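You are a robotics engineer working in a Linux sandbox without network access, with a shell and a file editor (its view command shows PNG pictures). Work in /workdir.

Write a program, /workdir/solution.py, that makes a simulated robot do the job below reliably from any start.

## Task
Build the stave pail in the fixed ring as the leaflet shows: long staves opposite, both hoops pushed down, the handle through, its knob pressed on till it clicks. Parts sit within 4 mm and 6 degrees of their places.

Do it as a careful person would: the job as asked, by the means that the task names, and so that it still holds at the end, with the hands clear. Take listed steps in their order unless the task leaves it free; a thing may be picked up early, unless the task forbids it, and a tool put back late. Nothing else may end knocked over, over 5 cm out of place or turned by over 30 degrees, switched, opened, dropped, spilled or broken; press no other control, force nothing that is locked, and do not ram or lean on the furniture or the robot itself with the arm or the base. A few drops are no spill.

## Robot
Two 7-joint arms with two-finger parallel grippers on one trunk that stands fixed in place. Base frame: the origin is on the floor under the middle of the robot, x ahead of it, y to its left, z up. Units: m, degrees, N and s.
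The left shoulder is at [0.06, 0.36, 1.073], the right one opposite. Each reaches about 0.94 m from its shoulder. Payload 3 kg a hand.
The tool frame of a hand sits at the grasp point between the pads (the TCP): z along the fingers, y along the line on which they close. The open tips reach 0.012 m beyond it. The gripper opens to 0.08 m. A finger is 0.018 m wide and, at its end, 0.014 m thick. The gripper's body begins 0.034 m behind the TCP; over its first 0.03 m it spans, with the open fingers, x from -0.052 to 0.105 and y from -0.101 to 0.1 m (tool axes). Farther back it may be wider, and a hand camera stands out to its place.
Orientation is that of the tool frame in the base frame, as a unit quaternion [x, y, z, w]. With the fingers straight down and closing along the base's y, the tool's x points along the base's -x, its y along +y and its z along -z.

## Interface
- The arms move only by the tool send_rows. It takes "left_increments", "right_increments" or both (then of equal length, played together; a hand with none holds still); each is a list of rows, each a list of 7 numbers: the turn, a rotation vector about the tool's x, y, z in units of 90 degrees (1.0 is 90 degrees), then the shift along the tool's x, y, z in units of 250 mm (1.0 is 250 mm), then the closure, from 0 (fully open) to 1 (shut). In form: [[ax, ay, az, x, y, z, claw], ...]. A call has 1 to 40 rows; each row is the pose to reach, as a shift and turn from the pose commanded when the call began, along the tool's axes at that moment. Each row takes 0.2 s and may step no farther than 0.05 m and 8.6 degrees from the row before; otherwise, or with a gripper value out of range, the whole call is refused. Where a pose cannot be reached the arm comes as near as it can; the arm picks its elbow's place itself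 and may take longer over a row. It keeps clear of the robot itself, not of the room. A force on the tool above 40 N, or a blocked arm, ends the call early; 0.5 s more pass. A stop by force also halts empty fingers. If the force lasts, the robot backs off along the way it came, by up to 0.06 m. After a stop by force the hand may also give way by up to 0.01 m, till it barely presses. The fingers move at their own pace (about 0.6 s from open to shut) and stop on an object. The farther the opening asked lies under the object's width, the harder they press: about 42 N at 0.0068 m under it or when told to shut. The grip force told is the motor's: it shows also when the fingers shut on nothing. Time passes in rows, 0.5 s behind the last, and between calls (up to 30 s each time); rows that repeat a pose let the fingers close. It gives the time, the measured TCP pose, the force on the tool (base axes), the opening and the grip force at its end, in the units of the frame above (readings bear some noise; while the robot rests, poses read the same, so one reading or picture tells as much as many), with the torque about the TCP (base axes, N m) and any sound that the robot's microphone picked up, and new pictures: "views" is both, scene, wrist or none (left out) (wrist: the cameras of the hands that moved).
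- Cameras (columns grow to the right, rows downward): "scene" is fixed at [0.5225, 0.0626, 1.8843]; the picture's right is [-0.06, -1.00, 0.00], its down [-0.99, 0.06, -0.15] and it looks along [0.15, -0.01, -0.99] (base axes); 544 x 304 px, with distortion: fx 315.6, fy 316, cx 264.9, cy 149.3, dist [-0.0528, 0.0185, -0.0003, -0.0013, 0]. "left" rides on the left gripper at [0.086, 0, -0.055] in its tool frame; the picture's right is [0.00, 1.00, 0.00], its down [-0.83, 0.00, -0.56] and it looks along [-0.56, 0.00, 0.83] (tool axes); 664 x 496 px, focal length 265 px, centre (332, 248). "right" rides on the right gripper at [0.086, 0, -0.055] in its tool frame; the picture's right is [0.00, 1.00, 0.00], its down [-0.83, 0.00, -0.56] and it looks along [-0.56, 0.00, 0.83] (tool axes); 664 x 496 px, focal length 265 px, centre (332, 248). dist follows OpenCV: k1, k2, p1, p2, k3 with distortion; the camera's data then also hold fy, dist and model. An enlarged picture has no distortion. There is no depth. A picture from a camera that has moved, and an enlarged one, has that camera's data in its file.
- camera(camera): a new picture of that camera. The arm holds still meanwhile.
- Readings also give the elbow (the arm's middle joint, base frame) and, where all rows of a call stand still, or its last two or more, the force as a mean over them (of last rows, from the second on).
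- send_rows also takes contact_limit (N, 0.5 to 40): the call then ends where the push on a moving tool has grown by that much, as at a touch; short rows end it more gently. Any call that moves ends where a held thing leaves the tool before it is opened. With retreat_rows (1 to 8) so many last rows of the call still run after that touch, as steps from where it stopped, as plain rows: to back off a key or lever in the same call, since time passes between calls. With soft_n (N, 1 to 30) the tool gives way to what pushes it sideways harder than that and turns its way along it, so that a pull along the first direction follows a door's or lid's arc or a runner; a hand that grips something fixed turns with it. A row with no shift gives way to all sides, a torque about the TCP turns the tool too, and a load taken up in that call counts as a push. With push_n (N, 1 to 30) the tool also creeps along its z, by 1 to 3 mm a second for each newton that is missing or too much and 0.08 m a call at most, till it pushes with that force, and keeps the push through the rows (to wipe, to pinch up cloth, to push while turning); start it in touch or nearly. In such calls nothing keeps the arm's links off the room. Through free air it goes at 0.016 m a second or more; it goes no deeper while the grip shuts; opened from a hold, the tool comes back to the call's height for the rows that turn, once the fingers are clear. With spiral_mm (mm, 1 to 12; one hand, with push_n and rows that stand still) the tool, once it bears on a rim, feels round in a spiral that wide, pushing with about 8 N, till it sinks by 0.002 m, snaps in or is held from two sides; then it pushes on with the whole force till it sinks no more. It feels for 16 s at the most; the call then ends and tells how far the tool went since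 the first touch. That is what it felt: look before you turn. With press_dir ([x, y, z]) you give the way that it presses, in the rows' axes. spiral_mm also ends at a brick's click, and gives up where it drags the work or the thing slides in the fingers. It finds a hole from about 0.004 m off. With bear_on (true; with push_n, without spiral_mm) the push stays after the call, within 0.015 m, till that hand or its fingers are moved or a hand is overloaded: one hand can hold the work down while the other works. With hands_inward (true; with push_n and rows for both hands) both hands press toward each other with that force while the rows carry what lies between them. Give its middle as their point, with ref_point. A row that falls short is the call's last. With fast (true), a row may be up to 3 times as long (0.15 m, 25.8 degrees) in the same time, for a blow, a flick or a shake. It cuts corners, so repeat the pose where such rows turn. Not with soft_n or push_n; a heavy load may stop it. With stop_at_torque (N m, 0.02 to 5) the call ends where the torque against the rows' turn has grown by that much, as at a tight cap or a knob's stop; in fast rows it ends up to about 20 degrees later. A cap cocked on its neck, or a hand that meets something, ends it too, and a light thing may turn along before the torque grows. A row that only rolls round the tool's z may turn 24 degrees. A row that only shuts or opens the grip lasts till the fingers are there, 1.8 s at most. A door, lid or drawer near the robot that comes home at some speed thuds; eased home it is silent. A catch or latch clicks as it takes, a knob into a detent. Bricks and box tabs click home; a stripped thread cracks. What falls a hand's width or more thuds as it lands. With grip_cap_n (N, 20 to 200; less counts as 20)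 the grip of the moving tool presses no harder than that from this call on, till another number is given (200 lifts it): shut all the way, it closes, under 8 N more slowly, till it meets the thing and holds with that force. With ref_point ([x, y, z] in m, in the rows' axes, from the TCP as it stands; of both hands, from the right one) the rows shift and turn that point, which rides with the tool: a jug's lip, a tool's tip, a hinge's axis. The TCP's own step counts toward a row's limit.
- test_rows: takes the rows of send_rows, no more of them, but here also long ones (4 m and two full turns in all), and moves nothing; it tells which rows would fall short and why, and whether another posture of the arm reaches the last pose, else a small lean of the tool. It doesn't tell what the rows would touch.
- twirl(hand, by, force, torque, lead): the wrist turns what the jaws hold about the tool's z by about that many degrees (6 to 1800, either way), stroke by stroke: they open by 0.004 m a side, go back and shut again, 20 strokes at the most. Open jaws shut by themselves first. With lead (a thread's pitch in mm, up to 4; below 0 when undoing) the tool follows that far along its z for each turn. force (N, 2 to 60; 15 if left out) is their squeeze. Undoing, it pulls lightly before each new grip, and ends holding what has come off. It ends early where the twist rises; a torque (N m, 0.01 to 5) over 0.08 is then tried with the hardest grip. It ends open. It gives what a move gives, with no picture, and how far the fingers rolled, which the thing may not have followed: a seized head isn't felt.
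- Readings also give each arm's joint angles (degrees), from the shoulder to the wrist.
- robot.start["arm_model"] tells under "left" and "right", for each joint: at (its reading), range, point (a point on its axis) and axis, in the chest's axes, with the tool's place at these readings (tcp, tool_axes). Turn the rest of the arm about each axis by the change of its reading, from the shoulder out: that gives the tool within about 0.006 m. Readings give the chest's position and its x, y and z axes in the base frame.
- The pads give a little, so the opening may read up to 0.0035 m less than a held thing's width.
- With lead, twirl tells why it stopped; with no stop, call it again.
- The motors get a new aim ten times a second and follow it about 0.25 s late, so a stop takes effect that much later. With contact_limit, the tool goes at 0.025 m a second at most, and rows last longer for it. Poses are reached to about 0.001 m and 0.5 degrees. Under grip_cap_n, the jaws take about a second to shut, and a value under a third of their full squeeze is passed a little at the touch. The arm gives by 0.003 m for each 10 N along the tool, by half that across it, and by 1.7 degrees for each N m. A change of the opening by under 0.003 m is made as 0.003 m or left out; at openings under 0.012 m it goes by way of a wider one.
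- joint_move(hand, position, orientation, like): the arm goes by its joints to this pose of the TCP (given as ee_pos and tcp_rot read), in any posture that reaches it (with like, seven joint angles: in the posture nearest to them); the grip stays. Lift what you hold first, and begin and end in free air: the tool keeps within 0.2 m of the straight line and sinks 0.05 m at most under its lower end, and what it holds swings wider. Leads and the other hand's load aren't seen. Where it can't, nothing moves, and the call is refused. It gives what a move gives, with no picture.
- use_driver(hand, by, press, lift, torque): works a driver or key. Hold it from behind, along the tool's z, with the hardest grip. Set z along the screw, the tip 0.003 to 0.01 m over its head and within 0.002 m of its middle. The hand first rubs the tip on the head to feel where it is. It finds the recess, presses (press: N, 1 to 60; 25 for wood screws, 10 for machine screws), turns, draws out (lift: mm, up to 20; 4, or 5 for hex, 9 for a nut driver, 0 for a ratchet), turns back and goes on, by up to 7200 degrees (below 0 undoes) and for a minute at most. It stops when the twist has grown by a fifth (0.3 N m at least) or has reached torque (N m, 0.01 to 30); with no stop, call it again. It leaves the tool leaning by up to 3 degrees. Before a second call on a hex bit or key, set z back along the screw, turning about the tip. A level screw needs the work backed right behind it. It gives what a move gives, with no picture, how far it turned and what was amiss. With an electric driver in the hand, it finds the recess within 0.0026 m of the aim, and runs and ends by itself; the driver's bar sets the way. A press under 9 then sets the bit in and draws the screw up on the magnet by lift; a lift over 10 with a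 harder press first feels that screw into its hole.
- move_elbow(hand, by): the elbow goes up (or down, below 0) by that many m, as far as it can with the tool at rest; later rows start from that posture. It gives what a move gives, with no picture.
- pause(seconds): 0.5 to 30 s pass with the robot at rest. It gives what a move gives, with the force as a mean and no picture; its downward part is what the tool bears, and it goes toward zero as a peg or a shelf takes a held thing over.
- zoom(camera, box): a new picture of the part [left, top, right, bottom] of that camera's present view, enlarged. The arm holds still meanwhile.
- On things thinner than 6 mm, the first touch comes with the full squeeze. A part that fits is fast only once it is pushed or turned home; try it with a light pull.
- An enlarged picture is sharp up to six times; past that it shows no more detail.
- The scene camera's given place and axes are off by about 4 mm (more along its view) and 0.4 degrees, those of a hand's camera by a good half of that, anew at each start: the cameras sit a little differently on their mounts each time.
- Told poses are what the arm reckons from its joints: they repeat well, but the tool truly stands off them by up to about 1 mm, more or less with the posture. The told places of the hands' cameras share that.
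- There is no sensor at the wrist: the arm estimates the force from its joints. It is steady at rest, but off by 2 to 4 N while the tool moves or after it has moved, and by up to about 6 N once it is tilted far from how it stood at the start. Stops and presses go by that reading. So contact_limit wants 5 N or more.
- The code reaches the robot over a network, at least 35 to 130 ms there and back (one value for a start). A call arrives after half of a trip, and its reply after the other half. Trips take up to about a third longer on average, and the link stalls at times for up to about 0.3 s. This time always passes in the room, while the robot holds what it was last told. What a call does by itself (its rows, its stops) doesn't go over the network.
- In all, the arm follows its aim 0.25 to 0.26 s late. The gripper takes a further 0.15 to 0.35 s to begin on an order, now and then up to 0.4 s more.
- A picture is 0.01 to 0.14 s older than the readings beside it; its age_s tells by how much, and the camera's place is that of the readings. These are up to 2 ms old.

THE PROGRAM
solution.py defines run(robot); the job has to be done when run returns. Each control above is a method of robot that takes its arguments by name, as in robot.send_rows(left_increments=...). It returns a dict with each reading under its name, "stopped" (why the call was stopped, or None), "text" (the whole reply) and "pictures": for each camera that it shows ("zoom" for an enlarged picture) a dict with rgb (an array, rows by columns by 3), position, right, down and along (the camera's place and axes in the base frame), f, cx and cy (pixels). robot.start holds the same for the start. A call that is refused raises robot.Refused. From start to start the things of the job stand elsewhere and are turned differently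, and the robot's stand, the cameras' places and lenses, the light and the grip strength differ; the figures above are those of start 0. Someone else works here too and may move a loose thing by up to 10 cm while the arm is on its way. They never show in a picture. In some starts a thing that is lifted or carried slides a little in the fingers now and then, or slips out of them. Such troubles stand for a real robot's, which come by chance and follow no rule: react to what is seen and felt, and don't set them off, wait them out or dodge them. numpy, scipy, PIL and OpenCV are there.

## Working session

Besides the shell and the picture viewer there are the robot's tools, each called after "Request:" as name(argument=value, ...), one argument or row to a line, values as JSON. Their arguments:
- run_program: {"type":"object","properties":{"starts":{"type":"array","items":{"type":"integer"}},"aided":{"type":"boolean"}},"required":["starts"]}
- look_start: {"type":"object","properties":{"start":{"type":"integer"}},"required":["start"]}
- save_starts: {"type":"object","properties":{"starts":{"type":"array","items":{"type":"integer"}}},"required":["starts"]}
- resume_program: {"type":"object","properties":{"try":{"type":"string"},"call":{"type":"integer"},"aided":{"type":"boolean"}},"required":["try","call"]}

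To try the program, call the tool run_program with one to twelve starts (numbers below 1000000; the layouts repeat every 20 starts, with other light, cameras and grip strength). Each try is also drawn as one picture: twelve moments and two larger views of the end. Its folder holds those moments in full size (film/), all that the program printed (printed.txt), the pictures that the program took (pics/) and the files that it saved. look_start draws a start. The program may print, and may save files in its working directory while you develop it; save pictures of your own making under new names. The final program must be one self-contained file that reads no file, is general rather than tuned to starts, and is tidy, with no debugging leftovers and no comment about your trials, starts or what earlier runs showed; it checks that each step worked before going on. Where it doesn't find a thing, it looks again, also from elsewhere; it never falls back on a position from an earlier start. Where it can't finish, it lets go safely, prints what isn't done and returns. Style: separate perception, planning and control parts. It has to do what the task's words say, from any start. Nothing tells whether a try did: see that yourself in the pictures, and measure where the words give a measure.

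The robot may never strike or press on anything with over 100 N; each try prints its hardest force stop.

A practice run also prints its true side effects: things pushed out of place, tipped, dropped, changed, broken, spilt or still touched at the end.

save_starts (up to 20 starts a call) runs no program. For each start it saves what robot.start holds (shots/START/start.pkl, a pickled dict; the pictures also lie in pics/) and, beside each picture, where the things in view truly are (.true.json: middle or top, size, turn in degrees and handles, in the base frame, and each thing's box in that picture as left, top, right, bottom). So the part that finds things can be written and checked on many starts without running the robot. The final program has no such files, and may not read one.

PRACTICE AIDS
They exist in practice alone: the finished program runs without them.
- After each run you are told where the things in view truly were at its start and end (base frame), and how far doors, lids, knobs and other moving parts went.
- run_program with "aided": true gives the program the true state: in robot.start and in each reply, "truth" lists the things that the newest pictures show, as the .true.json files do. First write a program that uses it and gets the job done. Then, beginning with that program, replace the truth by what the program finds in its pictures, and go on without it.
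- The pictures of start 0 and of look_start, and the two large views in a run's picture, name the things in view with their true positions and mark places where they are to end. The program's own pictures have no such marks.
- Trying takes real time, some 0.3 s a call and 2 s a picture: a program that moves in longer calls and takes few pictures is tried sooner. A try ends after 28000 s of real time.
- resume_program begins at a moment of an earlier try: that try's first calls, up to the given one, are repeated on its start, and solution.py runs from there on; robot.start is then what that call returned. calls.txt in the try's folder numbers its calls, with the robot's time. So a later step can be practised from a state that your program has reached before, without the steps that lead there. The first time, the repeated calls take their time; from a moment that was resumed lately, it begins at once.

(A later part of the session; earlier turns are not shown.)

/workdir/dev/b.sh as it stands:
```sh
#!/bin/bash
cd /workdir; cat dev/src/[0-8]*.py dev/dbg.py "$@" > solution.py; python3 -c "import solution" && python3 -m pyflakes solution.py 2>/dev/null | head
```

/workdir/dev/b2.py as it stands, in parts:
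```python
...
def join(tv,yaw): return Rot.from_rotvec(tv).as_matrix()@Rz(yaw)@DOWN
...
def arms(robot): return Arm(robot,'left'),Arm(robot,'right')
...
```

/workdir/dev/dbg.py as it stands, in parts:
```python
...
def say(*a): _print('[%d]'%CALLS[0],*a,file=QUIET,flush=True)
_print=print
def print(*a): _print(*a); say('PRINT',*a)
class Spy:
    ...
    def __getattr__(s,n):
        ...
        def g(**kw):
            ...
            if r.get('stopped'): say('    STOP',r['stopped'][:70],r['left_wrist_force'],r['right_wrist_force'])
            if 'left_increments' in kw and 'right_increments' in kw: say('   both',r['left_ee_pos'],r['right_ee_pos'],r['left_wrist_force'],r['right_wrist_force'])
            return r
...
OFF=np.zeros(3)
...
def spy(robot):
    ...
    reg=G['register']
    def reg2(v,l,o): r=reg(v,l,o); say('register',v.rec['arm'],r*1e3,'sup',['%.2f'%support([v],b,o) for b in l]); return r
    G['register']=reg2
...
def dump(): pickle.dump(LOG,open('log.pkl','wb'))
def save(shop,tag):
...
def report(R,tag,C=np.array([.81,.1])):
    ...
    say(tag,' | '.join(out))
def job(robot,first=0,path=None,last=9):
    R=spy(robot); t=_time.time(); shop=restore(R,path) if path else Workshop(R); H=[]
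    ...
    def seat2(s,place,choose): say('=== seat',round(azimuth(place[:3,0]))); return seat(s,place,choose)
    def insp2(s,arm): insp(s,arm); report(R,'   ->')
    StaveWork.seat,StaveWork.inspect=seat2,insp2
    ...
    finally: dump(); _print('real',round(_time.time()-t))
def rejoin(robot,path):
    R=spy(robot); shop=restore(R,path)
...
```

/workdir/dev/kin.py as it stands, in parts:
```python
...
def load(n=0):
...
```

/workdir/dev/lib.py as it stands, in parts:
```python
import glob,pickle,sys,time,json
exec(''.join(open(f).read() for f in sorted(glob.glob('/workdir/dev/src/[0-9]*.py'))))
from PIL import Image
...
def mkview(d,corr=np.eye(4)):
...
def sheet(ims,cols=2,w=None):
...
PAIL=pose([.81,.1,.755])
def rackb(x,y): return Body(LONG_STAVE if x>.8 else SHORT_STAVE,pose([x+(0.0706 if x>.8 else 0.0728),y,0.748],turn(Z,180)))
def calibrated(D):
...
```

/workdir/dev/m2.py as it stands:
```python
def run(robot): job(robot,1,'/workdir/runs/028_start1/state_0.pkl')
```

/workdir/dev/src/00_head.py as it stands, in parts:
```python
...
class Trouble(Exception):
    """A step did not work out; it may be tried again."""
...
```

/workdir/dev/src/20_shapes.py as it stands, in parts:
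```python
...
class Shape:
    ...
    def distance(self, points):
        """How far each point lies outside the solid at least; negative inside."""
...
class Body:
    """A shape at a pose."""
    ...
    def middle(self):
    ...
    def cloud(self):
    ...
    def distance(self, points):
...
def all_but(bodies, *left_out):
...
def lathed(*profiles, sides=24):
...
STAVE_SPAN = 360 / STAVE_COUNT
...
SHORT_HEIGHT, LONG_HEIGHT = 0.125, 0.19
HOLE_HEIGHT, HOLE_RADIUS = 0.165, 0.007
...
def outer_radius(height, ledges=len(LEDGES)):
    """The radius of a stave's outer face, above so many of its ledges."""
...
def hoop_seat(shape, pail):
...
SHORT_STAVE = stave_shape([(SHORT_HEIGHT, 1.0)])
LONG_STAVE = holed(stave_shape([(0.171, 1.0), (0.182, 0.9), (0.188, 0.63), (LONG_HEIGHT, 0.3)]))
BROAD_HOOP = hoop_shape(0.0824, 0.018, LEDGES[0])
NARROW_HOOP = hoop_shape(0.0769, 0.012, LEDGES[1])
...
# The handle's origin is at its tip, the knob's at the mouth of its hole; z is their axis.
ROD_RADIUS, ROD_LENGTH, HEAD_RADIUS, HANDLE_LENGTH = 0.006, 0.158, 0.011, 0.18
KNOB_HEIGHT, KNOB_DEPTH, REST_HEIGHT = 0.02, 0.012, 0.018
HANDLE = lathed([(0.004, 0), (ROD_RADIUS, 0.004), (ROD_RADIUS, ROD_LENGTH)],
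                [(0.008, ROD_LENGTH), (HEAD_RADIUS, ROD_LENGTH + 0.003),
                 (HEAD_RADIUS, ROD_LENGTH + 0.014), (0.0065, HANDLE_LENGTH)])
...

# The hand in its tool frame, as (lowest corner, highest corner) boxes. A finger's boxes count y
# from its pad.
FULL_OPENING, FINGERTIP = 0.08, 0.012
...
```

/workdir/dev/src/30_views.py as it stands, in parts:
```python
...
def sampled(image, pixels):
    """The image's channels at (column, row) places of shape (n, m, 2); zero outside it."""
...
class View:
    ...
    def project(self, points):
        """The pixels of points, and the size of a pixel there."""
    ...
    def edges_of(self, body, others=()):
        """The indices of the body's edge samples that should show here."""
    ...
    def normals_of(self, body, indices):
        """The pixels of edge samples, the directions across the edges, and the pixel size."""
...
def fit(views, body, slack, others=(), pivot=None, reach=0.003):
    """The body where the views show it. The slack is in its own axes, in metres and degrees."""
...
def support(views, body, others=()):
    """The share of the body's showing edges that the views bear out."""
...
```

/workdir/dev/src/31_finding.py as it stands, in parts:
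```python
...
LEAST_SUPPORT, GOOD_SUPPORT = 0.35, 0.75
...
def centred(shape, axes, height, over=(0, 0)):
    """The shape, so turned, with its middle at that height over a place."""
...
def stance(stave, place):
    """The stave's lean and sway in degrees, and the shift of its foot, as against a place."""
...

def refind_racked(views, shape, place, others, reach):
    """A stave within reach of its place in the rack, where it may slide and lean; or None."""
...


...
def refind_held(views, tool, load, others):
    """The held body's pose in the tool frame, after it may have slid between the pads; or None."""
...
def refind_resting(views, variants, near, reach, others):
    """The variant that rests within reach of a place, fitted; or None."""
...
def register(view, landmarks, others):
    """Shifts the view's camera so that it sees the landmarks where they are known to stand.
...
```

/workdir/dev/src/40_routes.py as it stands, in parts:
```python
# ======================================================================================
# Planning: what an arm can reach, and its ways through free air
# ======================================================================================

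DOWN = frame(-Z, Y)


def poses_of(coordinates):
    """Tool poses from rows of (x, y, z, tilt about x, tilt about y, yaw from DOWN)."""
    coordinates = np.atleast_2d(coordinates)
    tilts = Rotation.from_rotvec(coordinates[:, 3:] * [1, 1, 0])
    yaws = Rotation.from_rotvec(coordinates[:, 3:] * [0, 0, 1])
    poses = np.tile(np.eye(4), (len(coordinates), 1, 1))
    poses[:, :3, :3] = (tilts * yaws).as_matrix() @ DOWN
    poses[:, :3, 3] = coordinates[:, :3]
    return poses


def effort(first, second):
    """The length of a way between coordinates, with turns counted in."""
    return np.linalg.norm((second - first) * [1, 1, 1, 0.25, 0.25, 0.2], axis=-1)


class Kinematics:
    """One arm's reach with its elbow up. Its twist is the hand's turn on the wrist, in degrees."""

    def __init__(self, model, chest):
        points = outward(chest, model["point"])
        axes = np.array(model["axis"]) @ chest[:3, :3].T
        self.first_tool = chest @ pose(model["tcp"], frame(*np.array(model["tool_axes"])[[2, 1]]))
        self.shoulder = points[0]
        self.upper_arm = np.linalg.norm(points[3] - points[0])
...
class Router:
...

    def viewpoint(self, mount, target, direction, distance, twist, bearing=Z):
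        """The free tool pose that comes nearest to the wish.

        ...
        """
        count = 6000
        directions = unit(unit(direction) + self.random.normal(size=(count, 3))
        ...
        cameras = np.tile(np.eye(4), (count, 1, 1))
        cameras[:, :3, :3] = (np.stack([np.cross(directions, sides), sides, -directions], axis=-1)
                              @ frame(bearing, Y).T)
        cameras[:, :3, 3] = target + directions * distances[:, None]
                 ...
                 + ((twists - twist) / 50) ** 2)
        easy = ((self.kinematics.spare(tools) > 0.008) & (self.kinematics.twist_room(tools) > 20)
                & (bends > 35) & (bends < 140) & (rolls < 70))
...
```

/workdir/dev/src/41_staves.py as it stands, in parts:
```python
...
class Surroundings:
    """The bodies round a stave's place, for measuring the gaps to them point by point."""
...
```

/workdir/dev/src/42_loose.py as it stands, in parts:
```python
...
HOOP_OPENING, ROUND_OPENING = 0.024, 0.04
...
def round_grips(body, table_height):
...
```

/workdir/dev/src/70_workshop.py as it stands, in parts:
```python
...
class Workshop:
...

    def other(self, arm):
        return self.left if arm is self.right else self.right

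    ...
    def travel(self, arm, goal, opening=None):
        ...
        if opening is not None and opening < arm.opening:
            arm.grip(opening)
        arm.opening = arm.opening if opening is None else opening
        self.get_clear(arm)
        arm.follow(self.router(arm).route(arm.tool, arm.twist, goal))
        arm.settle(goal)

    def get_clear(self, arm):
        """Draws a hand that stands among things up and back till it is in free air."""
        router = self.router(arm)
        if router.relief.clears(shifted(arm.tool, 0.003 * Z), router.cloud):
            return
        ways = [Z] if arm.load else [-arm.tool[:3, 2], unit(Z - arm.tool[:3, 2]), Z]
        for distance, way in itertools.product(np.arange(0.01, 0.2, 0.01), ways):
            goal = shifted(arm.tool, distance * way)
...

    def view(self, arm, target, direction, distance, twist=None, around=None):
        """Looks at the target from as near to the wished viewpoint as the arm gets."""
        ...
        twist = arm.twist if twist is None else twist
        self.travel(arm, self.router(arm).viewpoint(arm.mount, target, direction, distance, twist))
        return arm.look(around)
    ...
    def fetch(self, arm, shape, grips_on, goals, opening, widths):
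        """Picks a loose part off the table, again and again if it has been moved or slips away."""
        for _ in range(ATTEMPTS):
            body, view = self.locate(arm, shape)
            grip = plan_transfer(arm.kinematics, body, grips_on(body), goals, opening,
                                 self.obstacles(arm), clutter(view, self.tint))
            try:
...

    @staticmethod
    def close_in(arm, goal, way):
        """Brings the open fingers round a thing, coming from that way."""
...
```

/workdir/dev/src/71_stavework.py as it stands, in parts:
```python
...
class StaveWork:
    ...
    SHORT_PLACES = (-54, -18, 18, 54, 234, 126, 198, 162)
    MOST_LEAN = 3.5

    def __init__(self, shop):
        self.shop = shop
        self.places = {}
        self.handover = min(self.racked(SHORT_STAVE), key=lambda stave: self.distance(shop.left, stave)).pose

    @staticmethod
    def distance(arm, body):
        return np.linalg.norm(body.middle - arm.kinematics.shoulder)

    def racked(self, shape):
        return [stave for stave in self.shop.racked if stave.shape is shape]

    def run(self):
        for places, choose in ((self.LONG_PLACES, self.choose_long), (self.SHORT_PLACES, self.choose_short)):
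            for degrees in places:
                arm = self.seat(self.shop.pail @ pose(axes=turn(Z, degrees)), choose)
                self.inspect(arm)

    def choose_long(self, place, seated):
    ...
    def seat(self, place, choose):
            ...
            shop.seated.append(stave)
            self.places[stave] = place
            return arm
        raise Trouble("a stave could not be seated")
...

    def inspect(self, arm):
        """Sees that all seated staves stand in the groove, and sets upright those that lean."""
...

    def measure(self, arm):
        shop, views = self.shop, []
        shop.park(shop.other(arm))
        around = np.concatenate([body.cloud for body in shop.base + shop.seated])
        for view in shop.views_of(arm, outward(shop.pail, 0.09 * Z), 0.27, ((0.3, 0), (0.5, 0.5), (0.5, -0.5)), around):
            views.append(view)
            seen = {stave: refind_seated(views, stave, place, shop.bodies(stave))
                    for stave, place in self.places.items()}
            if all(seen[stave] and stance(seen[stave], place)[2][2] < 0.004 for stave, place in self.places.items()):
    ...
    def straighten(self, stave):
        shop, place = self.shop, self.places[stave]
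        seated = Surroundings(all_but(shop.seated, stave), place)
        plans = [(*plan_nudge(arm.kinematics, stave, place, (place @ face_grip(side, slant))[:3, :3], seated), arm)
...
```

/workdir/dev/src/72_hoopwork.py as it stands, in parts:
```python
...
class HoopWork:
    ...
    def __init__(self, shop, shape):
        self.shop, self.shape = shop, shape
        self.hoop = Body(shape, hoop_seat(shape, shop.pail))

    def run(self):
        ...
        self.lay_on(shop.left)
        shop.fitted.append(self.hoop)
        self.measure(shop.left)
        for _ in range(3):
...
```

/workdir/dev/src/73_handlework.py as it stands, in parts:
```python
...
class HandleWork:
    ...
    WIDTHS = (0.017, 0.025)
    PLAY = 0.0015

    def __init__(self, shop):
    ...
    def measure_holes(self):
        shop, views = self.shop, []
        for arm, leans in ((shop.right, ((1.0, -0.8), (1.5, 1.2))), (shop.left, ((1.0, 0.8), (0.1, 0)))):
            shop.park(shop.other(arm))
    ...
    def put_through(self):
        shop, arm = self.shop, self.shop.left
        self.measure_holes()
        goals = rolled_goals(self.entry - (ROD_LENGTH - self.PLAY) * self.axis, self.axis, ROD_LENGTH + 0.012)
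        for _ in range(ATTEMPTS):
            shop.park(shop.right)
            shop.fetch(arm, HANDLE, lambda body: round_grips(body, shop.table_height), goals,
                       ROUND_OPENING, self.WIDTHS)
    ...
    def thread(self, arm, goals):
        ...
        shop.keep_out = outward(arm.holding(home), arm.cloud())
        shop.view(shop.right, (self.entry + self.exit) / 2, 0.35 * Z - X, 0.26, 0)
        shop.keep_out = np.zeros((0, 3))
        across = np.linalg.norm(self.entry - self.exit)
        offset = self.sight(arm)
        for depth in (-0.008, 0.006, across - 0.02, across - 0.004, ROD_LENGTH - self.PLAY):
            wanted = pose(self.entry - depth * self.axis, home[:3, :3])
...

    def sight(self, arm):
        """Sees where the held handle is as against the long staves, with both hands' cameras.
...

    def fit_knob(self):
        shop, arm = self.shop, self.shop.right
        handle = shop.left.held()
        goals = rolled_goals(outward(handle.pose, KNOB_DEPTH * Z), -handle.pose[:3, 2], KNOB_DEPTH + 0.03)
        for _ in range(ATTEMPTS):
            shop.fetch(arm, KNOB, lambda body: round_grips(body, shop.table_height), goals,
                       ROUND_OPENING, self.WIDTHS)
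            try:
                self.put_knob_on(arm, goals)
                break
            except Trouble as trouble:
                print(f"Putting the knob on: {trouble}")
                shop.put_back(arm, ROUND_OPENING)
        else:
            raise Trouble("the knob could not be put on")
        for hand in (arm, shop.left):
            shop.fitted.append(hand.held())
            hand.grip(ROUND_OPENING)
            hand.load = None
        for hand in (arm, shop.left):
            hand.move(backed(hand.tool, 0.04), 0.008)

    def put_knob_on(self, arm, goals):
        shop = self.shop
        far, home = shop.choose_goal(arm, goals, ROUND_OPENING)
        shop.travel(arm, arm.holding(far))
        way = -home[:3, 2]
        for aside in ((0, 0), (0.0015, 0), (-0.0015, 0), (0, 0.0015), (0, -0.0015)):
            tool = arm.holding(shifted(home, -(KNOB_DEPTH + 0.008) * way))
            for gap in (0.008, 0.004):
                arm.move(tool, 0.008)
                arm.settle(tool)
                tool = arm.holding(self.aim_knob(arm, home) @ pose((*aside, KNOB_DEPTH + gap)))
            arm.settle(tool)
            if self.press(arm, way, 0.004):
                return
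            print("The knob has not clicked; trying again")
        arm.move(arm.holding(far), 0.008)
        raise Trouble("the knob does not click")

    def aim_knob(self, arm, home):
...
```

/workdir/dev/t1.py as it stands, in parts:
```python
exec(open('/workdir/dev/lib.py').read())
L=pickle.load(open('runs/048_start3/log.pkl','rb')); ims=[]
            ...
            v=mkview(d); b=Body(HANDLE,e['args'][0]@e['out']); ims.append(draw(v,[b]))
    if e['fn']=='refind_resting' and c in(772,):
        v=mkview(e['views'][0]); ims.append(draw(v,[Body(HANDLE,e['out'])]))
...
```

View /workdir/pics/m.png

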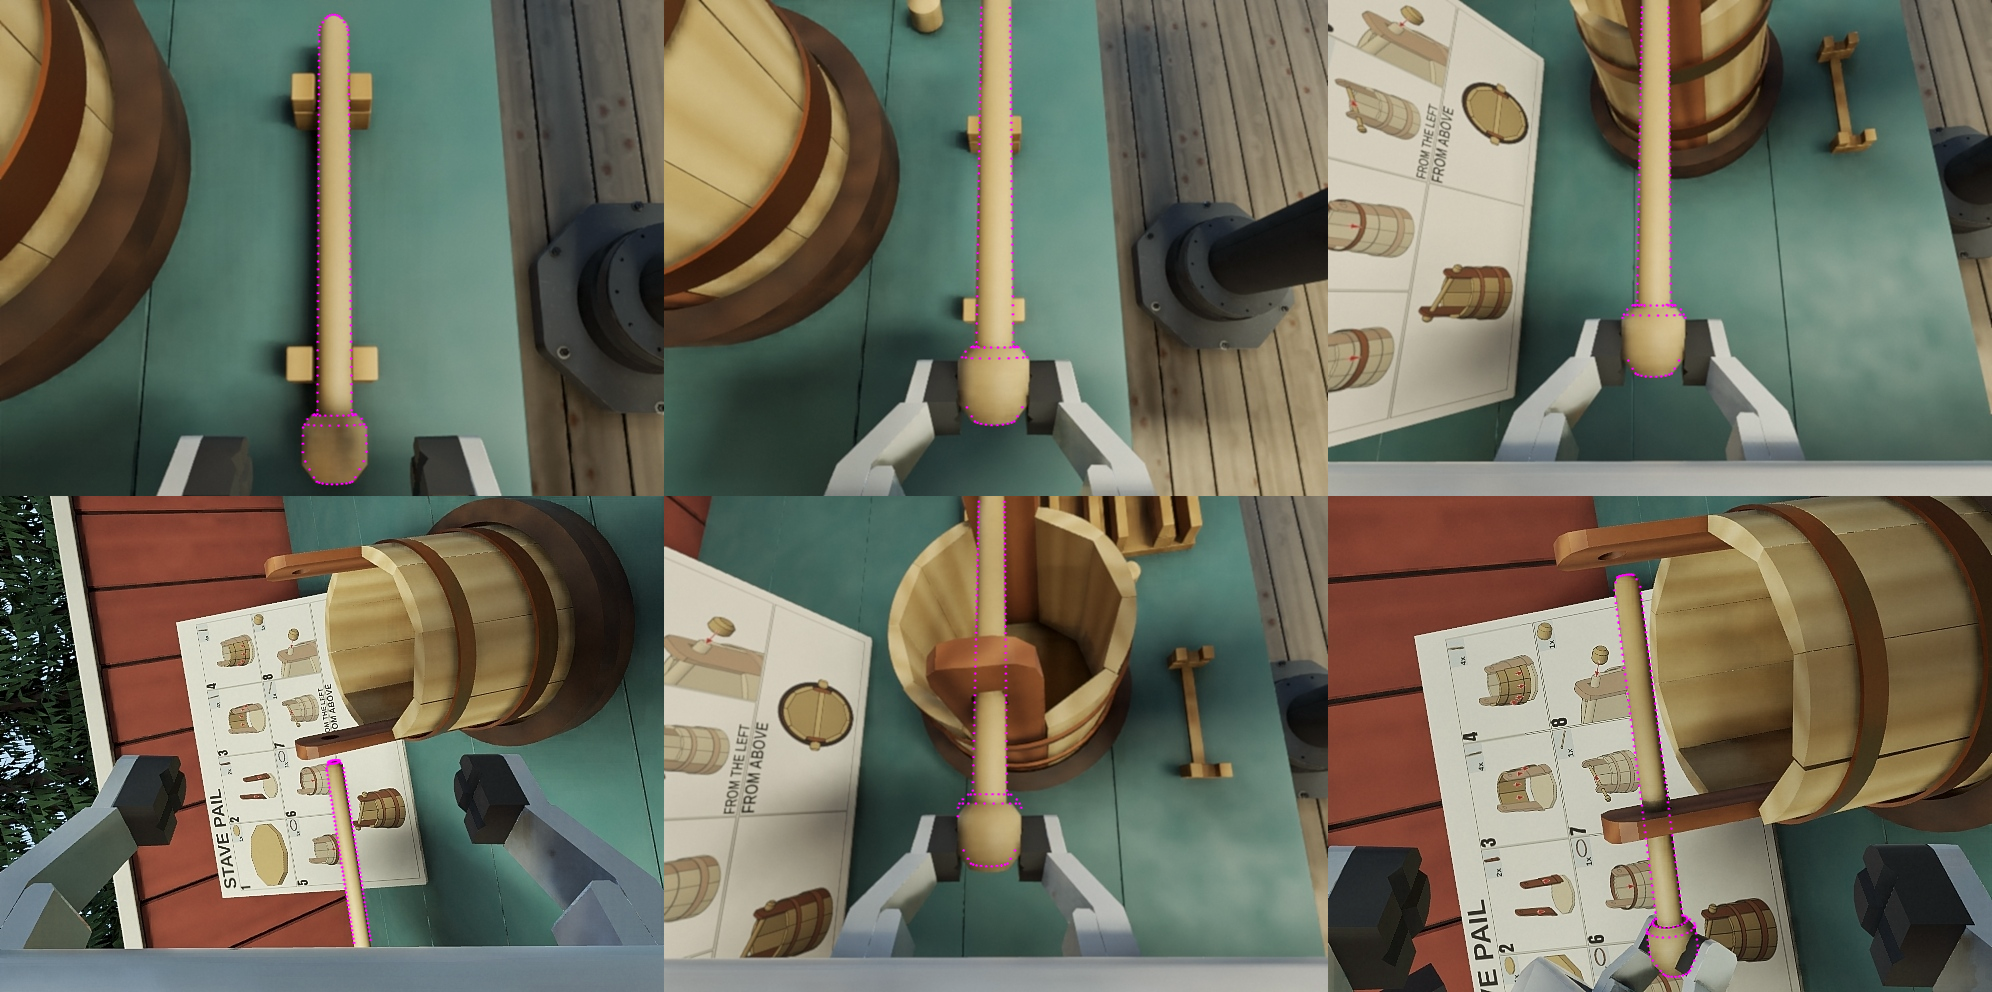

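```bash
cd /workdir; cat > dev/t2.py <<'E'
exec(open('/workdir/dev/lib.py').read())
def groups(key):
    out=[]
    for f in sorted(glob.glob('runs/04[78]_start*/log.pkl')):
        for e in pickle.load(open(f,'rb')):
            if e['fn']=='refind_resting' and e['out'] is not None and e['args'][0][0][0]==key:
                out.append(([mkview(d) for d in e['views']],e['out']))
    return out
def strength(vs,b):
    t=n=0
    for v in vs:
        i=v.edges_of(b); px,nr,sc=v.normals_of(b,i)
        a,d=(sampled(s,px[None])[0] for s in v.slopes); g=np.linalg.norm(a*nr[:,:1]+d*nr[:,1:],axis=1)
        t+=(g/(g+2.5)).sum(); n+=len(i)
    return t/n
def tune(G,make,p,slack,place,steps=(.5,.25,.12)):
    def val(p):
        sh=make(np.array(p)/1e3); return np.mean([strength(vs,fit(vs,Body(sh,place(P)),slack,reach=.0015)) for vs,P in G])
    best=val(p); print(p,best)
    for st in steps:
        for rep in range(2):
            for k in range(len(p)):
                for s in(1,-1):
                    while True:
                        q=list(p); q[k]+=s*st; v=val(q)
                        if v>best: best,p=v,q
                        else: break
        print(np.array(p),best,flush=True)
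if sys.argv[1]=='k':
    G=groups('KNOB')[:8]; print(len(G))
    tune(G,lambda p:lathed([(p[0],0),(p[4],p[1]),(p[4],p[2]),(p[3],.02)]),[8,3,14,7,11],[.002,.002,.0005,0,0,0],lambda P:pose([*outward(P,[0,0,.01])[:2],.74]))
else:
    G=groups('HANDLE')[-6:]; print(len(G))
    def mk(p):
        s=lathed([(p[0],0),(p[1],p[2]),(p[1],p[3])],[(p[4],p[3]),(.011,p[5]),(.011,p[6]),(p[7],.18)]); s.sharp[:]=False; return s
    tune(G,mk,[4,5.5,3,158,8,161,173,7],[.0005,.0005,.002,.3,.3,0],lambda P:centred(HANDLE,frame(P[:3,2]*[1,1,0],X),.758,outward(P,HANDLE.middle)).pose,(.5,.2))
E
(python3 dev/t2.py k > /tmp/k.txt 2>&1 &  python3 dev/t2.py h > /tmp/h.txt 2>&1; wait); cat /tmp/k.txt /tmp/h.txt
```

```text
8
[8, 3, 14, 7, 11] 0.6022919642840148
[ 8.5  3.  15.   7.  11. ] 0.6727068661789052
[ 8.5  3.  15.   7.  11. ] 0.6727068661789052
[ 8.62  3.   15.    7.   11.12] 0.6746839835491463
6
[4, 5.5, 3, 158, 8, 161, 173, 7] 0.7350793809743569
[  3.    6.    2.5 159.    8.  162.  175.    6.5] 0.7668421159352303
[  2.6   5.8   2.7 159.    8.4 162.6 175.    6.5] 0.7682680542364951
```

```bash
cd /workdir; cat > dev/t1.py <<'E'
exec(open('/workdir/dev/lib.py').read())
ims=[]
for n in (3,5):
  L=pickle.load(open(f'runs/048_start{n}/log.pkl','rb'))
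  for e in L:
    c=e['views'][-1]['call']
    if e['fn']=='refind_racked' and e['args'][0]=='LONG_STAVE' and len(ims)<4:
        v=mkview(e['views'][0]); b=Body(LONG_STAVE,e['out'])
        # rectify the outer face round the hole
        g=grid(span(.012,.00005),span(.012,.00005)); n_=int(len(g)**.5)
        p=np.column_stack([outer_radius(HOLE_HEIGHT-g[:,0])-abs(g[:,1])*.079,g[:,1],HOLE_HEIGHT-g[:,0]])
        im=sampled(v.rgb,v.project(outward(b.pose,p))[0].reshape(n_,n_,2)); im=np.clip(im*1.8,0,255).astype(np.uint8)
        for k in (-8,-7,0,7,8):
            q=int(n_/2+k*20); im[q,::8]=(0,255,255); im[::8,q]=(0,255,255)
        ims.append(im)
sheet(ims,4)
E
rm -f pics/m.png; python3 dev/t1.py; awk '/step 4/,/STATE 4/' runs/048_start5/dbg.txt | grep -v register | cut -c1-150 | head -40; grep -c Slip runs/048_start5/dbg.txt; grep PRINT runs/048_start5/dbg.txt | head -3
```

```text
[705] ######## step 4
[735] footprints HANDLE [(644, 136, 758), (562, -131, 749), (566, 608, 758)]
[745] resting HANDLE [644.6 135.1 758.3] sup 0.76 vs truth [0.2 0.6 0.3] tilt 90/90.2
[751] resting HANDLE [644.3 135.2 757. ] sup 0.75 vs truth [-0.1  0.7 -1. ] tilt 90/90.6
[755] held HAN shift [-0.9 -0.2  0.5] turn [-0.   0.3  0. ] sup 0.64 vs truth [-0.1  1.3 -1.3] tilt 90/91.0
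[766] held HAN shift [ 0.5  0.2 -0.1] turn [ 0.  -0.3 -0.2] sup 0.69 vs truth [ 0.7  0.7 -1.1] tilt 91/89.8
[772] held HAN shift [-0.1 -0.3 -0. ] turn [ 0.  -2.2 -0.1] sup 0.75 vs truth [-0.3  0.8 -0.6] tilt 93/88.1
[778] held HAN shift [0.4 0.3 0. ] turn [-0.  -0.4 -0.1] sup 0.73 vs truth [ 0.5  0.6 -0.9] tilt 91/89.6
[784] held HAN shift [ 1.  -0.2 -1. ] turn [-0.1 -0.5  0. ] sup 0.66 vs truth [ 0.1  0.9 -0.8] tilt 91/89.4
[790] held HAN shift [-1.6  0.1  1.1] turn [ 0.   1.1 -0. ] sup 0.70 vs truth [ 0.2  1.  -1. ] tilt 90/91.1
[796] held HAN shift [-0.1  0.   0. ] turn [-0.   0.3  0. ] sup 0.69 vs truth [ 0.5  1.1 -0.6] tilt 91/89.9
[802] held HAN shift [ 2.2 -0.1 -1.9] turn [-0.  -1.4  0.2] sup 0.60 vs truth [ 0.4  0.6 -0.6] tilt 92/88.5
[808] held HAN shift [-0.4  0.   0.4] turn [ 0.1 -0.  -0. ] sup 0.69 vs truth [ 0.   0.7 -0.3] tilt 90/89.9
[811] held HAN shift [-0.4 -0.2  0.2] turn [ 0.  -0.1 -0.1] sup 0.67 vs truth [-0.2  0.2 -0.5] tilt 90/89.8
[817] held HAN shift [0.1 0.1 0.3] turn [0.1 0.2 0. ] sup 0.65 vs truth [-0.1  0.1 -0.1] tilt 90/89.9
[823] held HAN shift [ 2.1  0.  -0.6] turn [ 0.1 -0.4  0.1] sup 0.41 vs truth [ 0.2 -0.5  0.3] tilt 90/89.6
[829] held HAN shift [-0.   0.1 -0. ] turn [ 0.  -0.1  0.1] sup 0.48 vs truth [ 0.1 -0.1  0.2] tilt 90/89.9
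[829]    => l-89 r72 z0 t0 | s18 r74 z0 t0 | s-18 r74 z0 t0 | s-161 r74 z0 t0 | s163 r73 z0 t0 | l90 r72 z0 t0 | s54 r73 z0 t0 | s-126 r74 z0 t0 | s12
[829] STATE 4
0
[873] PRINT The knob has not clicked; trying again
[894] PRINT The knob has not clicked; trying again
[916] PRINT The knob has not clicked; trying again
```

View /workdir/pics/m.png

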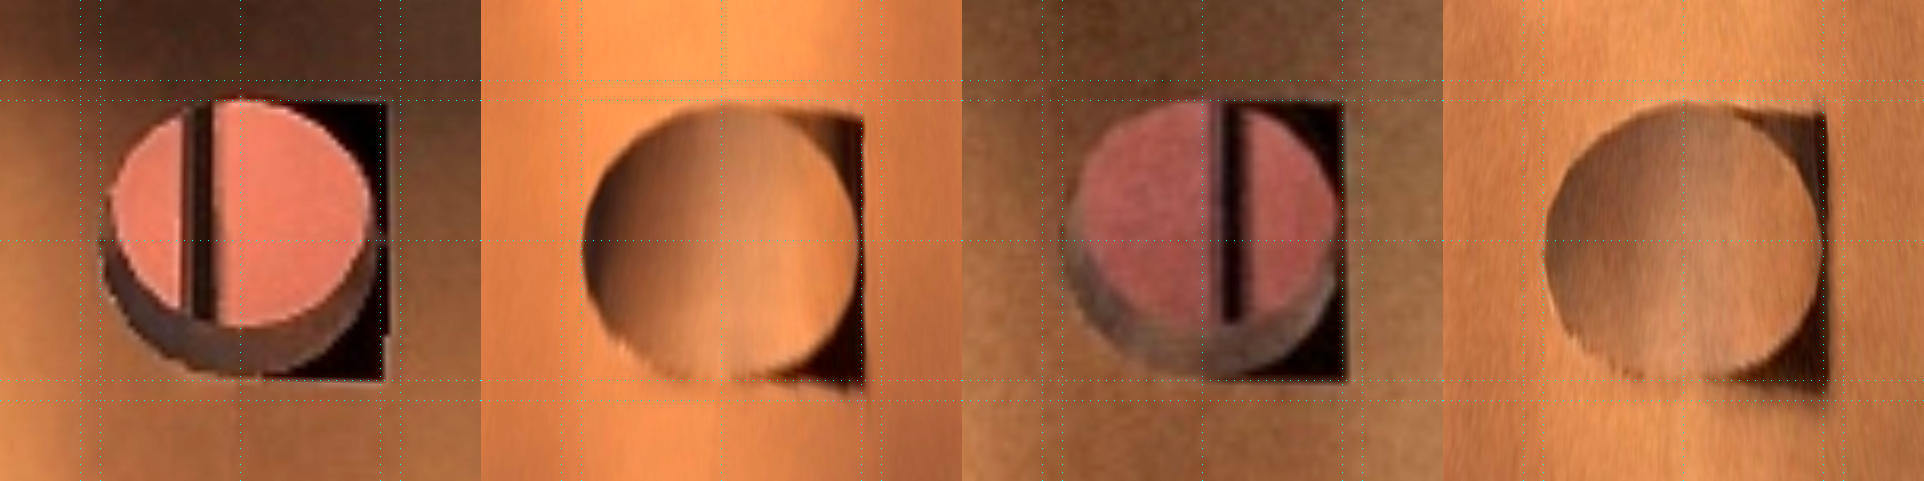

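```bash
cd /workdir; cp -r dev/src dev/src_048; python3 - <<'E'
def sub(p,*pairs):
    p='dev/src/'+p; s=open(p).read()
    for a,b in pairs:
        if isinstance(a,tuple): a=s[s.index(a[0]):s.index(a[1])] if a[1] else s[s.index(a[0]):]
        assert a in s,(p,a); s=s.replace(a,b)
    open(p,'w').write(s)
open('dev/ed.py','w').write('''def sub(p,*pairs):
    p='/workdir/dev/src/'+p; s=open(p).read()
    for a,b in pairs:
        if isinstance(a,tuple): i=s.index(a[0]); a=s[i:s.index(a[1],i)] if a[1] else s[i:]
        assert a in s,(p,a); s=s.replace(a,b)
    open(p,'w').write(s)
''')
sub('20_shapes.py',(("ROD_RADIUS, ROD_LENGTH, HEAD","# The hand in its tool frame"),'''ROD_RADIUS, ROD_LENGTH, HEAD_RADIUS = 0.0059, 0.16, 0.011
KNOB_DEPTH, REST_HEIGHT = 0.012, 0.018
KNOB_PROFILE = np.array([(0.0085, 0), (HEAD_RADIUS, 0.003), (HEAD_RADIUS, 0.015), (0.007, 0.02)])
KNOB = lathed(KNOB_PROFILE)
HANDLE = lathed([(0.003, 0), (ROD_RADIUS, 0.003), (ROD_RADIUS, ROD_LENGTH)], KNOB_PROFILE + [-0.0001, ROD_LENGTH])
HANDLE.sharp[:] = False

'''))
sub('40_routes.py',(("    def viewpoint(self","        count = 6000"),'''    def viewpoint(self, mount, target, direction, distance, twist, level=None):
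        """The free tool pose that comes nearest to the wish.

        The camera is to stand at that distance and in that direction from the target, with the
        direction `level`, if one is given, running across its picture.
        """
'''),
('''(np.stack([np.cross(directions, sides), sides, -directions], axis=-1)
                              @ frame(bearing, Y).T)''','np.stack([np.cross(directions, sides), sides, -directions], axis=-1)'),
('''        easy = ((self''','''        if level is not None:
            costs += (wrapped(angle(cameras[:, :3, 0], level), period=180) / 8) ** 2
        easy = ((self'''))
sub('70_workshop.py',("twist=None, around=None):","twist=None, around=None, level=None):"),("direction, distance, twist))","direction, distance, twist, level))"),
('''    def other(self, arm):''','''    def place_of(self, stave):
        """The place in the ring that the stave stands nearest to."""
        bearing = azimuth(inward(self.pail, stave.middle))
        return self.pail @ pose(axes=turn(Z, bearing - wrapped(bearing - 90, period=STAVE_SPAN)))

    def other(self, arm):'''),
('''        arm.grip(opening)
        arm.load = None
''','''        arm.grip(opening)
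        arm.load = None

    def leave(self):
        """Sets down what the hands still hold, and takes them clear of the work."""
        for arm in self.arms[::-1]:
            try:
                if arm.load:
                    self.put_back(arm, min(arm.width + 0.018, FULL_OPENING))
                self.park(arm)
            except (Trouble, self.robot.Refused) as trouble:
                print(f"The {arm.name} hand could not be taken clear: {trouble}")
'''))
sub('71_stavework.py',
(("    MOST_LEAN = 3.5","    @staticmethod\n    def distance"),'''
    def __init__(self, shop):
        self.shop = shop
        self.handover = None

'''),
('''    def run(self):
''','''    def run(self):
        self.handover = min(self.racked(SHORT_STAVE), key=lambda stave: self.distance(self.shop.left, stave)).pose
'''),
("                self.inspect(arm)\n","                self.inspect(arm, 0.0035)\n"),
("            self.places[stave] = place\n",""),
(("    def inspect(self, arm):","    def measure(self, arm):"),'''    def inspect(self, arm, limit):
        """Sees that all seated staves stand in the groove, and sets upright those whose lean takes
        their middle farther than the limit from its place."""
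        shop = self.shop
        for _ in range(ATTEMPTS):
            self.measure(arm)
            errors = {stave: abs(math.radians(stance(stave, shop.place_of(stave))[0])) * stave.shape.middle[2]
                      for stave in shop.seated}
            stave = max(errors, key=errors.get)
            if errors[stave] < limit:
                return
            print("A stave leans; setting it upright")
            arm = self.straighten(stave)
        raise Trouble("a stave does not stay upright")

'''),
('''        around = np.concatenate([body.cloud for body in shop.base + shop.seated])
''','''        places = {stave: shop.place_of(stave) for stave in shop.seated}
        around = np.concatenate([body.cloud for body in shop.base + shop.seated])
'''),
("self.places.items()","places.items()"),
("self.shop, self.places[stave]","self.shop, self.shop.place_of(stave)"),
("Surroundings(all_but(shop.seated, stave), place)","Surroundings(all_but(shop.seated + shop.fitted, stave), place)"))
sub('72_hoopwork.py',
('''        self.hoop = Body(shape, hoop_seat(shape, shop.pail))
''','''        self.hoop = None
'''),
('''        shop.fitted.append(self.hoop)
''','''        self.hoop = Body(self.shape, hoop_seat(self.shape, shop.pail))
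        shop.fitted.append(self.hoop)
'''))
sub('73_handlework.py',
(("    def __init__(self, shop):","        for arm, leans in"),'''    def __init__(self, shop):
        self.shop = shop
        self.uprights = self.crowns = self.entry = self.exit = self.axis = None

    def measure_holes(self):
        shop, views = self.shop, []
        self.uprights = sorted((stave for stave in shop.seated if stave.shape is LONG_STAVE),
                               key=lambda stave: -stave.middle[1])
        self.crowns = np.concatenate([stave.cloud[stave.shape.cloud[:, 2] > SHORT_HEIGHT]
                                      for stave in self.uprights])
'''),
(("        self.measure_holes()\n        goals","            shop.fetch(arm, HANDLE"),'''        for _ in range(ATTEMPTS):
            self.measure_holes()
            goals = rolled_goals(self.entry - (ROD_LENGTH - self.PLAY) * self.axis, self.axis, ROD_LENGTH + 0.012)
'''),
("        shop.view(shop.right, (self.entry + self.exit) / 2, 0.35 * Z - X, 0.26, 0)\n","        self.watch()\n"),
("(-0.008, 0.006, across - 0.02, across - 0.004, ROD_LENGTH - self.PLAY)","(-0.008, 0.012, across / 2, across - 0.02, across - 0.004, ROD_LENGTH - self.PLAY)"),
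('''    def sight(self, arm):''','''    def watch(self):
        """The right hand's camera looks at the handle's way from the side."""
        return self.shop.view(self.shop.right, self.entry, 0.35 * Z - X, 0.25, 0, self.crowns, self.axis)

    def sight(self, arm):'''),
(("    def fit_knob(self):",None),'''    def fit_knob(self):
        shop = self.shop
        try:
            self.bring_knob(shop.right)
            self.release(shop.right)
        finally:
            self.release(shop.left)

    def release(self, arm):
        self.shop.fitted.append(arm.held())
        arm.grip(ROUND_OPENING)
        arm.load = None
        arm.move(backed(arm.tool, 0.04), 0.008)

    def bring_knob(self, arm):
        shop = self.shop
        handle = shop.left.held()
        goals = rolled_goals(outward(handle.pose, KNOB_DEPTH * Z), -handle.pose[:3, 2], KNOB_DEPTH + 0.03)
        for _ in range(ATTEMPTS):
            shop.fetch(arm, KNOB, lambda body: round_grips(body, shop.table_height), goals,
                       ROUND_OPENING, self.WIDTHS)
            try:
                self.put_knob_on(arm, goals)
                return
            except Trouble as trouble:
                print(f"Putting the knob on: {trouble}")
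                shop.put_back(arm, ROUND_OPENING)
        raise Trouble("the knob could not be put on")

    def put_knob_on(self, arm, goals):
        shop = self.shop
        far, home = shop.choose_goal(arm, goals, ROUND_OPENING)
        shop.travel(arm, arm.holding(far))
        way = -home[:3, 2]
        side = np.cross(way, Z)
        for aside in 0.002 * np.array([0 * Z, Z, -Z, side, -side]):
            tool = arm.holding(shifted(home, -(KNOB_DEPTH + 0.01) * way))
            for gap in (0.01, 0.004):
                arm.move(tool, 0.008)
                arm.settle(tool)
                tool = arm.holding(shifted(self.aim_knob(arm, home), aside - (KNOB_DEPTH + gap) * way))
            arm.settle(tool)
            if self.press(arm, way, 0.004) or self.is_fast(arm, tool):
                return
            print("The knob has not clicked; trying again")
        arm.move(arm.holding(far), 0.008)
        raise Trouble("the knob does not click")

    def aim_knob(self, arm, home):
        """The knob's pose when it is home, in the places that its own arm tells."""
        shop = self.shop
        handle, upright = shop.left.held(), self.uprights[1]
        view = arm.look(np.concatenate([arm.held().cloud, handle.pose[:3, 3] + 0.03 * grid(*[(-1, 1)] * 3)]))
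        arm.load = refind_held([view], arm.tool, arm.load, [*shop.bodies(), handle]) or arm.load
        offset = register(view, [upright], [*shop.bodies(), handle, arm.held()])
        handle = fit([view], handle, [0.0007, 0.0007, 0.002, 0, 0, 0], [*shop.bodies(), arm.held()])
        return pose(outward(handle.pose, KNOB_DEPTH * Z) + offset, home[:3, :3])

    def press(self, arm, way, gap):
        """Presses the knob on while the other hand holds the handle against it. Tells whether it clicked.

        The arms give under the load. How far they have given is the measure of the force, and
        both are steered back against it so that the pail bears nothing.
        """
        shop, holder = self.shop, self.shop.other(arm)
        starts = {hand: hand.tool[:3, 3] for hand in shop.arms}
        sent = {hand: np.zeros(3) for hand in shop.arms}
        gone, given = dict(sent), 0.0
        while True:
            steps = {arm: self.PRESS_STEP * way - 0.7 * (gone[arm] - dot(gone[arm], way) * way),
                     holder: -0.7 * gone[holder] - (given > 0.001) * 0.6 * self.PRESS_STEP * way}
            reply = shift_together(shop.robot, steps)
            sent = {hand: sent[hand] + steps[hand] for hand in steps}
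            gone = {hand: hand.tool[:3, 3] - starts[hand] for hand in steps}
            closed, given = dot(gone[arm] - gone[holder], way), dot(sent[arm] - gone[arm], way)
            clicked = "snap" in reply["text"] or "click" in reply["text"]
            if (clicked or reply["stopped"] or closed > gap + KNOB_DEPTH + 0.006
                    or given > (0.003 if closed < gap + 0.003 else 0.019)):
                break
        if not reply["stopped"]:
            shift_together(shop.robot, {arm: closed * way - sent[arm], holder: -sent[holder]})
        return clicked

    @staticmethod
    def is_fast(arm, off):
        """Tries to draw the knob off with a light pull, and tells whether it holds."""
        home = arm.tool
        held = arm.feel(line(home, off, 0.002), 8)
        if held:
            arm.move(home, 0.002)
        return held

    def check(self):
        """Sees that the handle lies through both holes, with its knob all the way on."""
        shop = self.shop
        knob, handle = shop.fitted[-2:]
        shop.park(shop.left)
        self.watch()
        view = shop.right.look(np.concatenate([self.crowns, handle.cloud, knob.cloud]))
        register(view, self.uprights, shop.bodies())
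        for body in (handle, knob):
            body.pose = fit([view], body, [0.001, 0.001, 0.004, 0.5, 0.5, 0], shop.bodies(body), reach=0.005).pose
            if support([view], body, shop.bodies(body)) < LEAST_SUPPORT:
                raise Trouble("the handle and its knob are not where they were let go")
        if abs(inward(handle.pose, knob.pose[:3, 3])[2] - KNOB_DEPTH) > 0.003:
            raise Trouble("the knob is not all the way on")


'''),
("    PLAY = 0.0015\n","    PLAY, PRESS_STEP = 0.0017, 0.0015\n"))
open('dev/src/80_run.py','w').write('''# ======================================================================================
# The job from start to end
# ======================================================================================

def steps_of(shop):
    """The steps in the leaflet's order, each with its name."""
    staves, handle = StaveWork(shop), HandleWork(shop)
    return [("finding the parts", shop.survey),
            ("standing the staves in the ring", staves.run),
            ("fitting the broad hoop", HoopWork(shop, BROAD_HOOP).run),
            ("fitting the narrow hoop", HoopWork(shop, NARROW_HOOP).run),
            ("setting the staves straight", lambda: staves.inspect(shop.right, 0.0025)),
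            ("putting the handle through", handle.put_through),
            ("pressing the knob on", handle.fit_knob),
            ("checking the staves", lambda: staves.inspect(shop.left, 0.0025)),
            ("checking the handle", handle.check)]


def run(robot):
    shop = Workshop(robot)
    steps = steps_of(shop)
    try:
        while steps:
            steps[0][1]()
            steps.pop(0)
    except (Trouble, robot.Refused) as trouble:
        print(f"Stopping: {trouble}. Not done: {', '.join(name for name, _ in steps)}.")
    else:
        print("The pail is built.")
    shop.leave()
''')
p='dev/dbg.py'; s=open(p).read()
a=s[s.index("    def insp2(s,arm)"):s.index("def rejoin")]
s=s.replace(a,'''    def insp2(s,arm,lim): insp(s,arm,lim); report(R,'   ->')
    StaveWork.seat,StaveWork.inspect=seat2,insp2
    steps=steps_of(shop)
    try:
        for k in range(first,min(last+1,len(steps))):
            say('######## step',k,steps[k][0])
            if k==6 and first==6: steps[k][1].__self__.__dict__.update(restore_handle(shop))
            steps[k][1]()
            if k==0: OFF[:]=np.array([.81,.1,.755])-shop.pail[:3,3]; say('survey',shop.pail[:3,3]*1e3,shop.right.bias*1e3)
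            report(R,'   =>'); save(shop,str(k))
    except (Trouble,robot.Refused) as e:
        import traceback; print('GAVE UP',k,e); say(traceback.format_exc()); save(shop,'fail')
    finally: dump(); _print('real',round(_time.time()-t))
    if leave: shop.leave()
def restore_handle(shop):
    u=sorted((b for b in shop.seated if b.shape is LONG_STAVE),key=lambda b:-b.middle[1]); a,b=(outward(x.pose,[outer_radius(HOLE_HEIGHT),0,HOLE_HEIGHT]) for x in u)
    return dict(uprights=u,crowns=np.concatenate([x.cloud[x.shape.cloud[:,2]>SHORT_HEIGHT] for x in u]),entry=a,exit=b,axis=unit(a-b))
''').replace("def job(robot,first=0,path=None,last=9):","def job(robot,first=0,path=None,last=9,leave=True):").replace("; H=[]","")
s=s.replace("""if 'left_increments' in kw and 'right_increments' in kw: say('   both',r['left_ee_pos'],r['right_ee_pos'],r['left_wrist_force'],r['right_wrist_force'])""","""if 'left_increments' in kw and 'right_increments' in kw: say('   both',*(np.array(r[k])*f for k,f in(('left_ee_pos',1e3),('right_ee_pos',1e3),('left_wrist_force',1),('right_wrist_force',1))))""")
s=s.replace("say('register',v.rec['arm'],r*1e3,'sup',['%.2f'%support([v],b,o) for b in l])","say('reg',v.rec['arm'][0],r*1e3,*['%.2f'%support([v],b,o) for b in l])")
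open(p,'w').write(s)
E
cat > dev/r.sh <<'E'
#!/bin/bash
# r.sh run state first [last]
cd /workdir; p=/workdir/runs/$1/state_$2.pkl
echo "def run(robot): job(robot,$3,'$p',${4:-9})" > dev/m2.py; dev/b.sh dev/m2.py
python3 -c "import pickle;print('call',pickle.load(open('$p','rb'))['call'])"
E
cat > dev/t1.py <<'E'
exec(open('/workdir/dev/lib.py').read())
# re-evaluate the held fits of knob and handle with the new shapes
for n in (3,5):
  L=pickle.load(open(f'runs/048_start{n}/log.pkl','rb')); seen=0
  for i,e in enumerate(L):
    if e['fn']=='refind_held' and e['args'][1][0] in('KNOB','HANDLE') and L[i-1]['fn']=='refind_resting':
        sh=globals()[e['args'][1][0]]; r=L[i-1]; vs=[mkview(d) for d in r['views']]; b=Body(sh,r['out'])
        b=refind_resting(vs,[centred(sh,b.pose[:3,:3] if sh is HANDLE else np.eye(3),.75 if sh is KNOB else .758)],b.middle,.006,[])
        key='knob' if sh is KNOB else 'pail handle'; T=lambda d:[t for t in d['truth'] if key in t['name']][0]
        tool=e['args'][0]; ld=Body(sh,e['args'][1][1]@inverse(r['out'])@b.pose); v=[mkview(d) for d in e['views']]
        o=refind_held(v,tool,ld,[]); o2=refind_held(v,tool,o,[]); f=lambda o:((Body(sh,tool@o.pose).middle-T(e['views'][0])['centre'])*1e3,round(float(angle((tool@o.pose)[:3,2],Z)),1))
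        print(n,key,'rest',(b.middle-T(r['views'][0])['centre'])*1e3,'held',*f(o),*f(o2),'sup %.2f'%support(v,Body(sh,tool@o.pose)))
E
python3 dev/t1.py; dev/r.sh 048_start3 3 4
```

```text
3 pail handle rest [-0.1  -0.36  0.47] held [ 0.37 -0.65  3.2 ] 90.8 [ 0.38 -0.72  3.6 ] 90.9 sup 0.93
3 pail handle rest [ 0.34 -0.63  0.57] held [ 0.07 -0.93  1.94] 90.9 [ 0.07 -0.95  2.21] 91.1 sup 0.93
3 knob rest [0.34 0.81 1.3 ] held [0.3  0.01 0.67] 0.5 [0.28 0.01 0.68] 0.5 sup 0.86
3 knob rest [0.19 0.65 0.28] held [0.65 0.05 0.17] 0.5 [0.65 0.05 0.17] 0.5 sup 0.87
3 knob rest [0.32 0.23 0.35] held [ 0.12 -0.4   0.2 ] 0.4 [ 0.11 -0.42  0.19] 0.5 sup 0.87
5 pail handle rest [0.37 0.45 0.4 ] held [0.4  0.29 2.16] 90.3 [0.4  0.27 2.37] 90.4 sup 0.95
5 knob rest [0.03 0.52 0.66] held [-0.42  0.51  0.64] 0.3 [-0.83  0.6   0.85] 0.5 sup 0.83
5 knob rest [-0.15  1.31  0.34] held [-0.08  1.17  0.25] 0.2 [-0.25  1.21  0.34] 0.4 sup 0.80
5 knob rest [0.34 0.9  0.31] held [-0.31  0.73  0.01] 0.6 [-0.43  0.75  0.07] 0.7 sup 0.85
call 727
```

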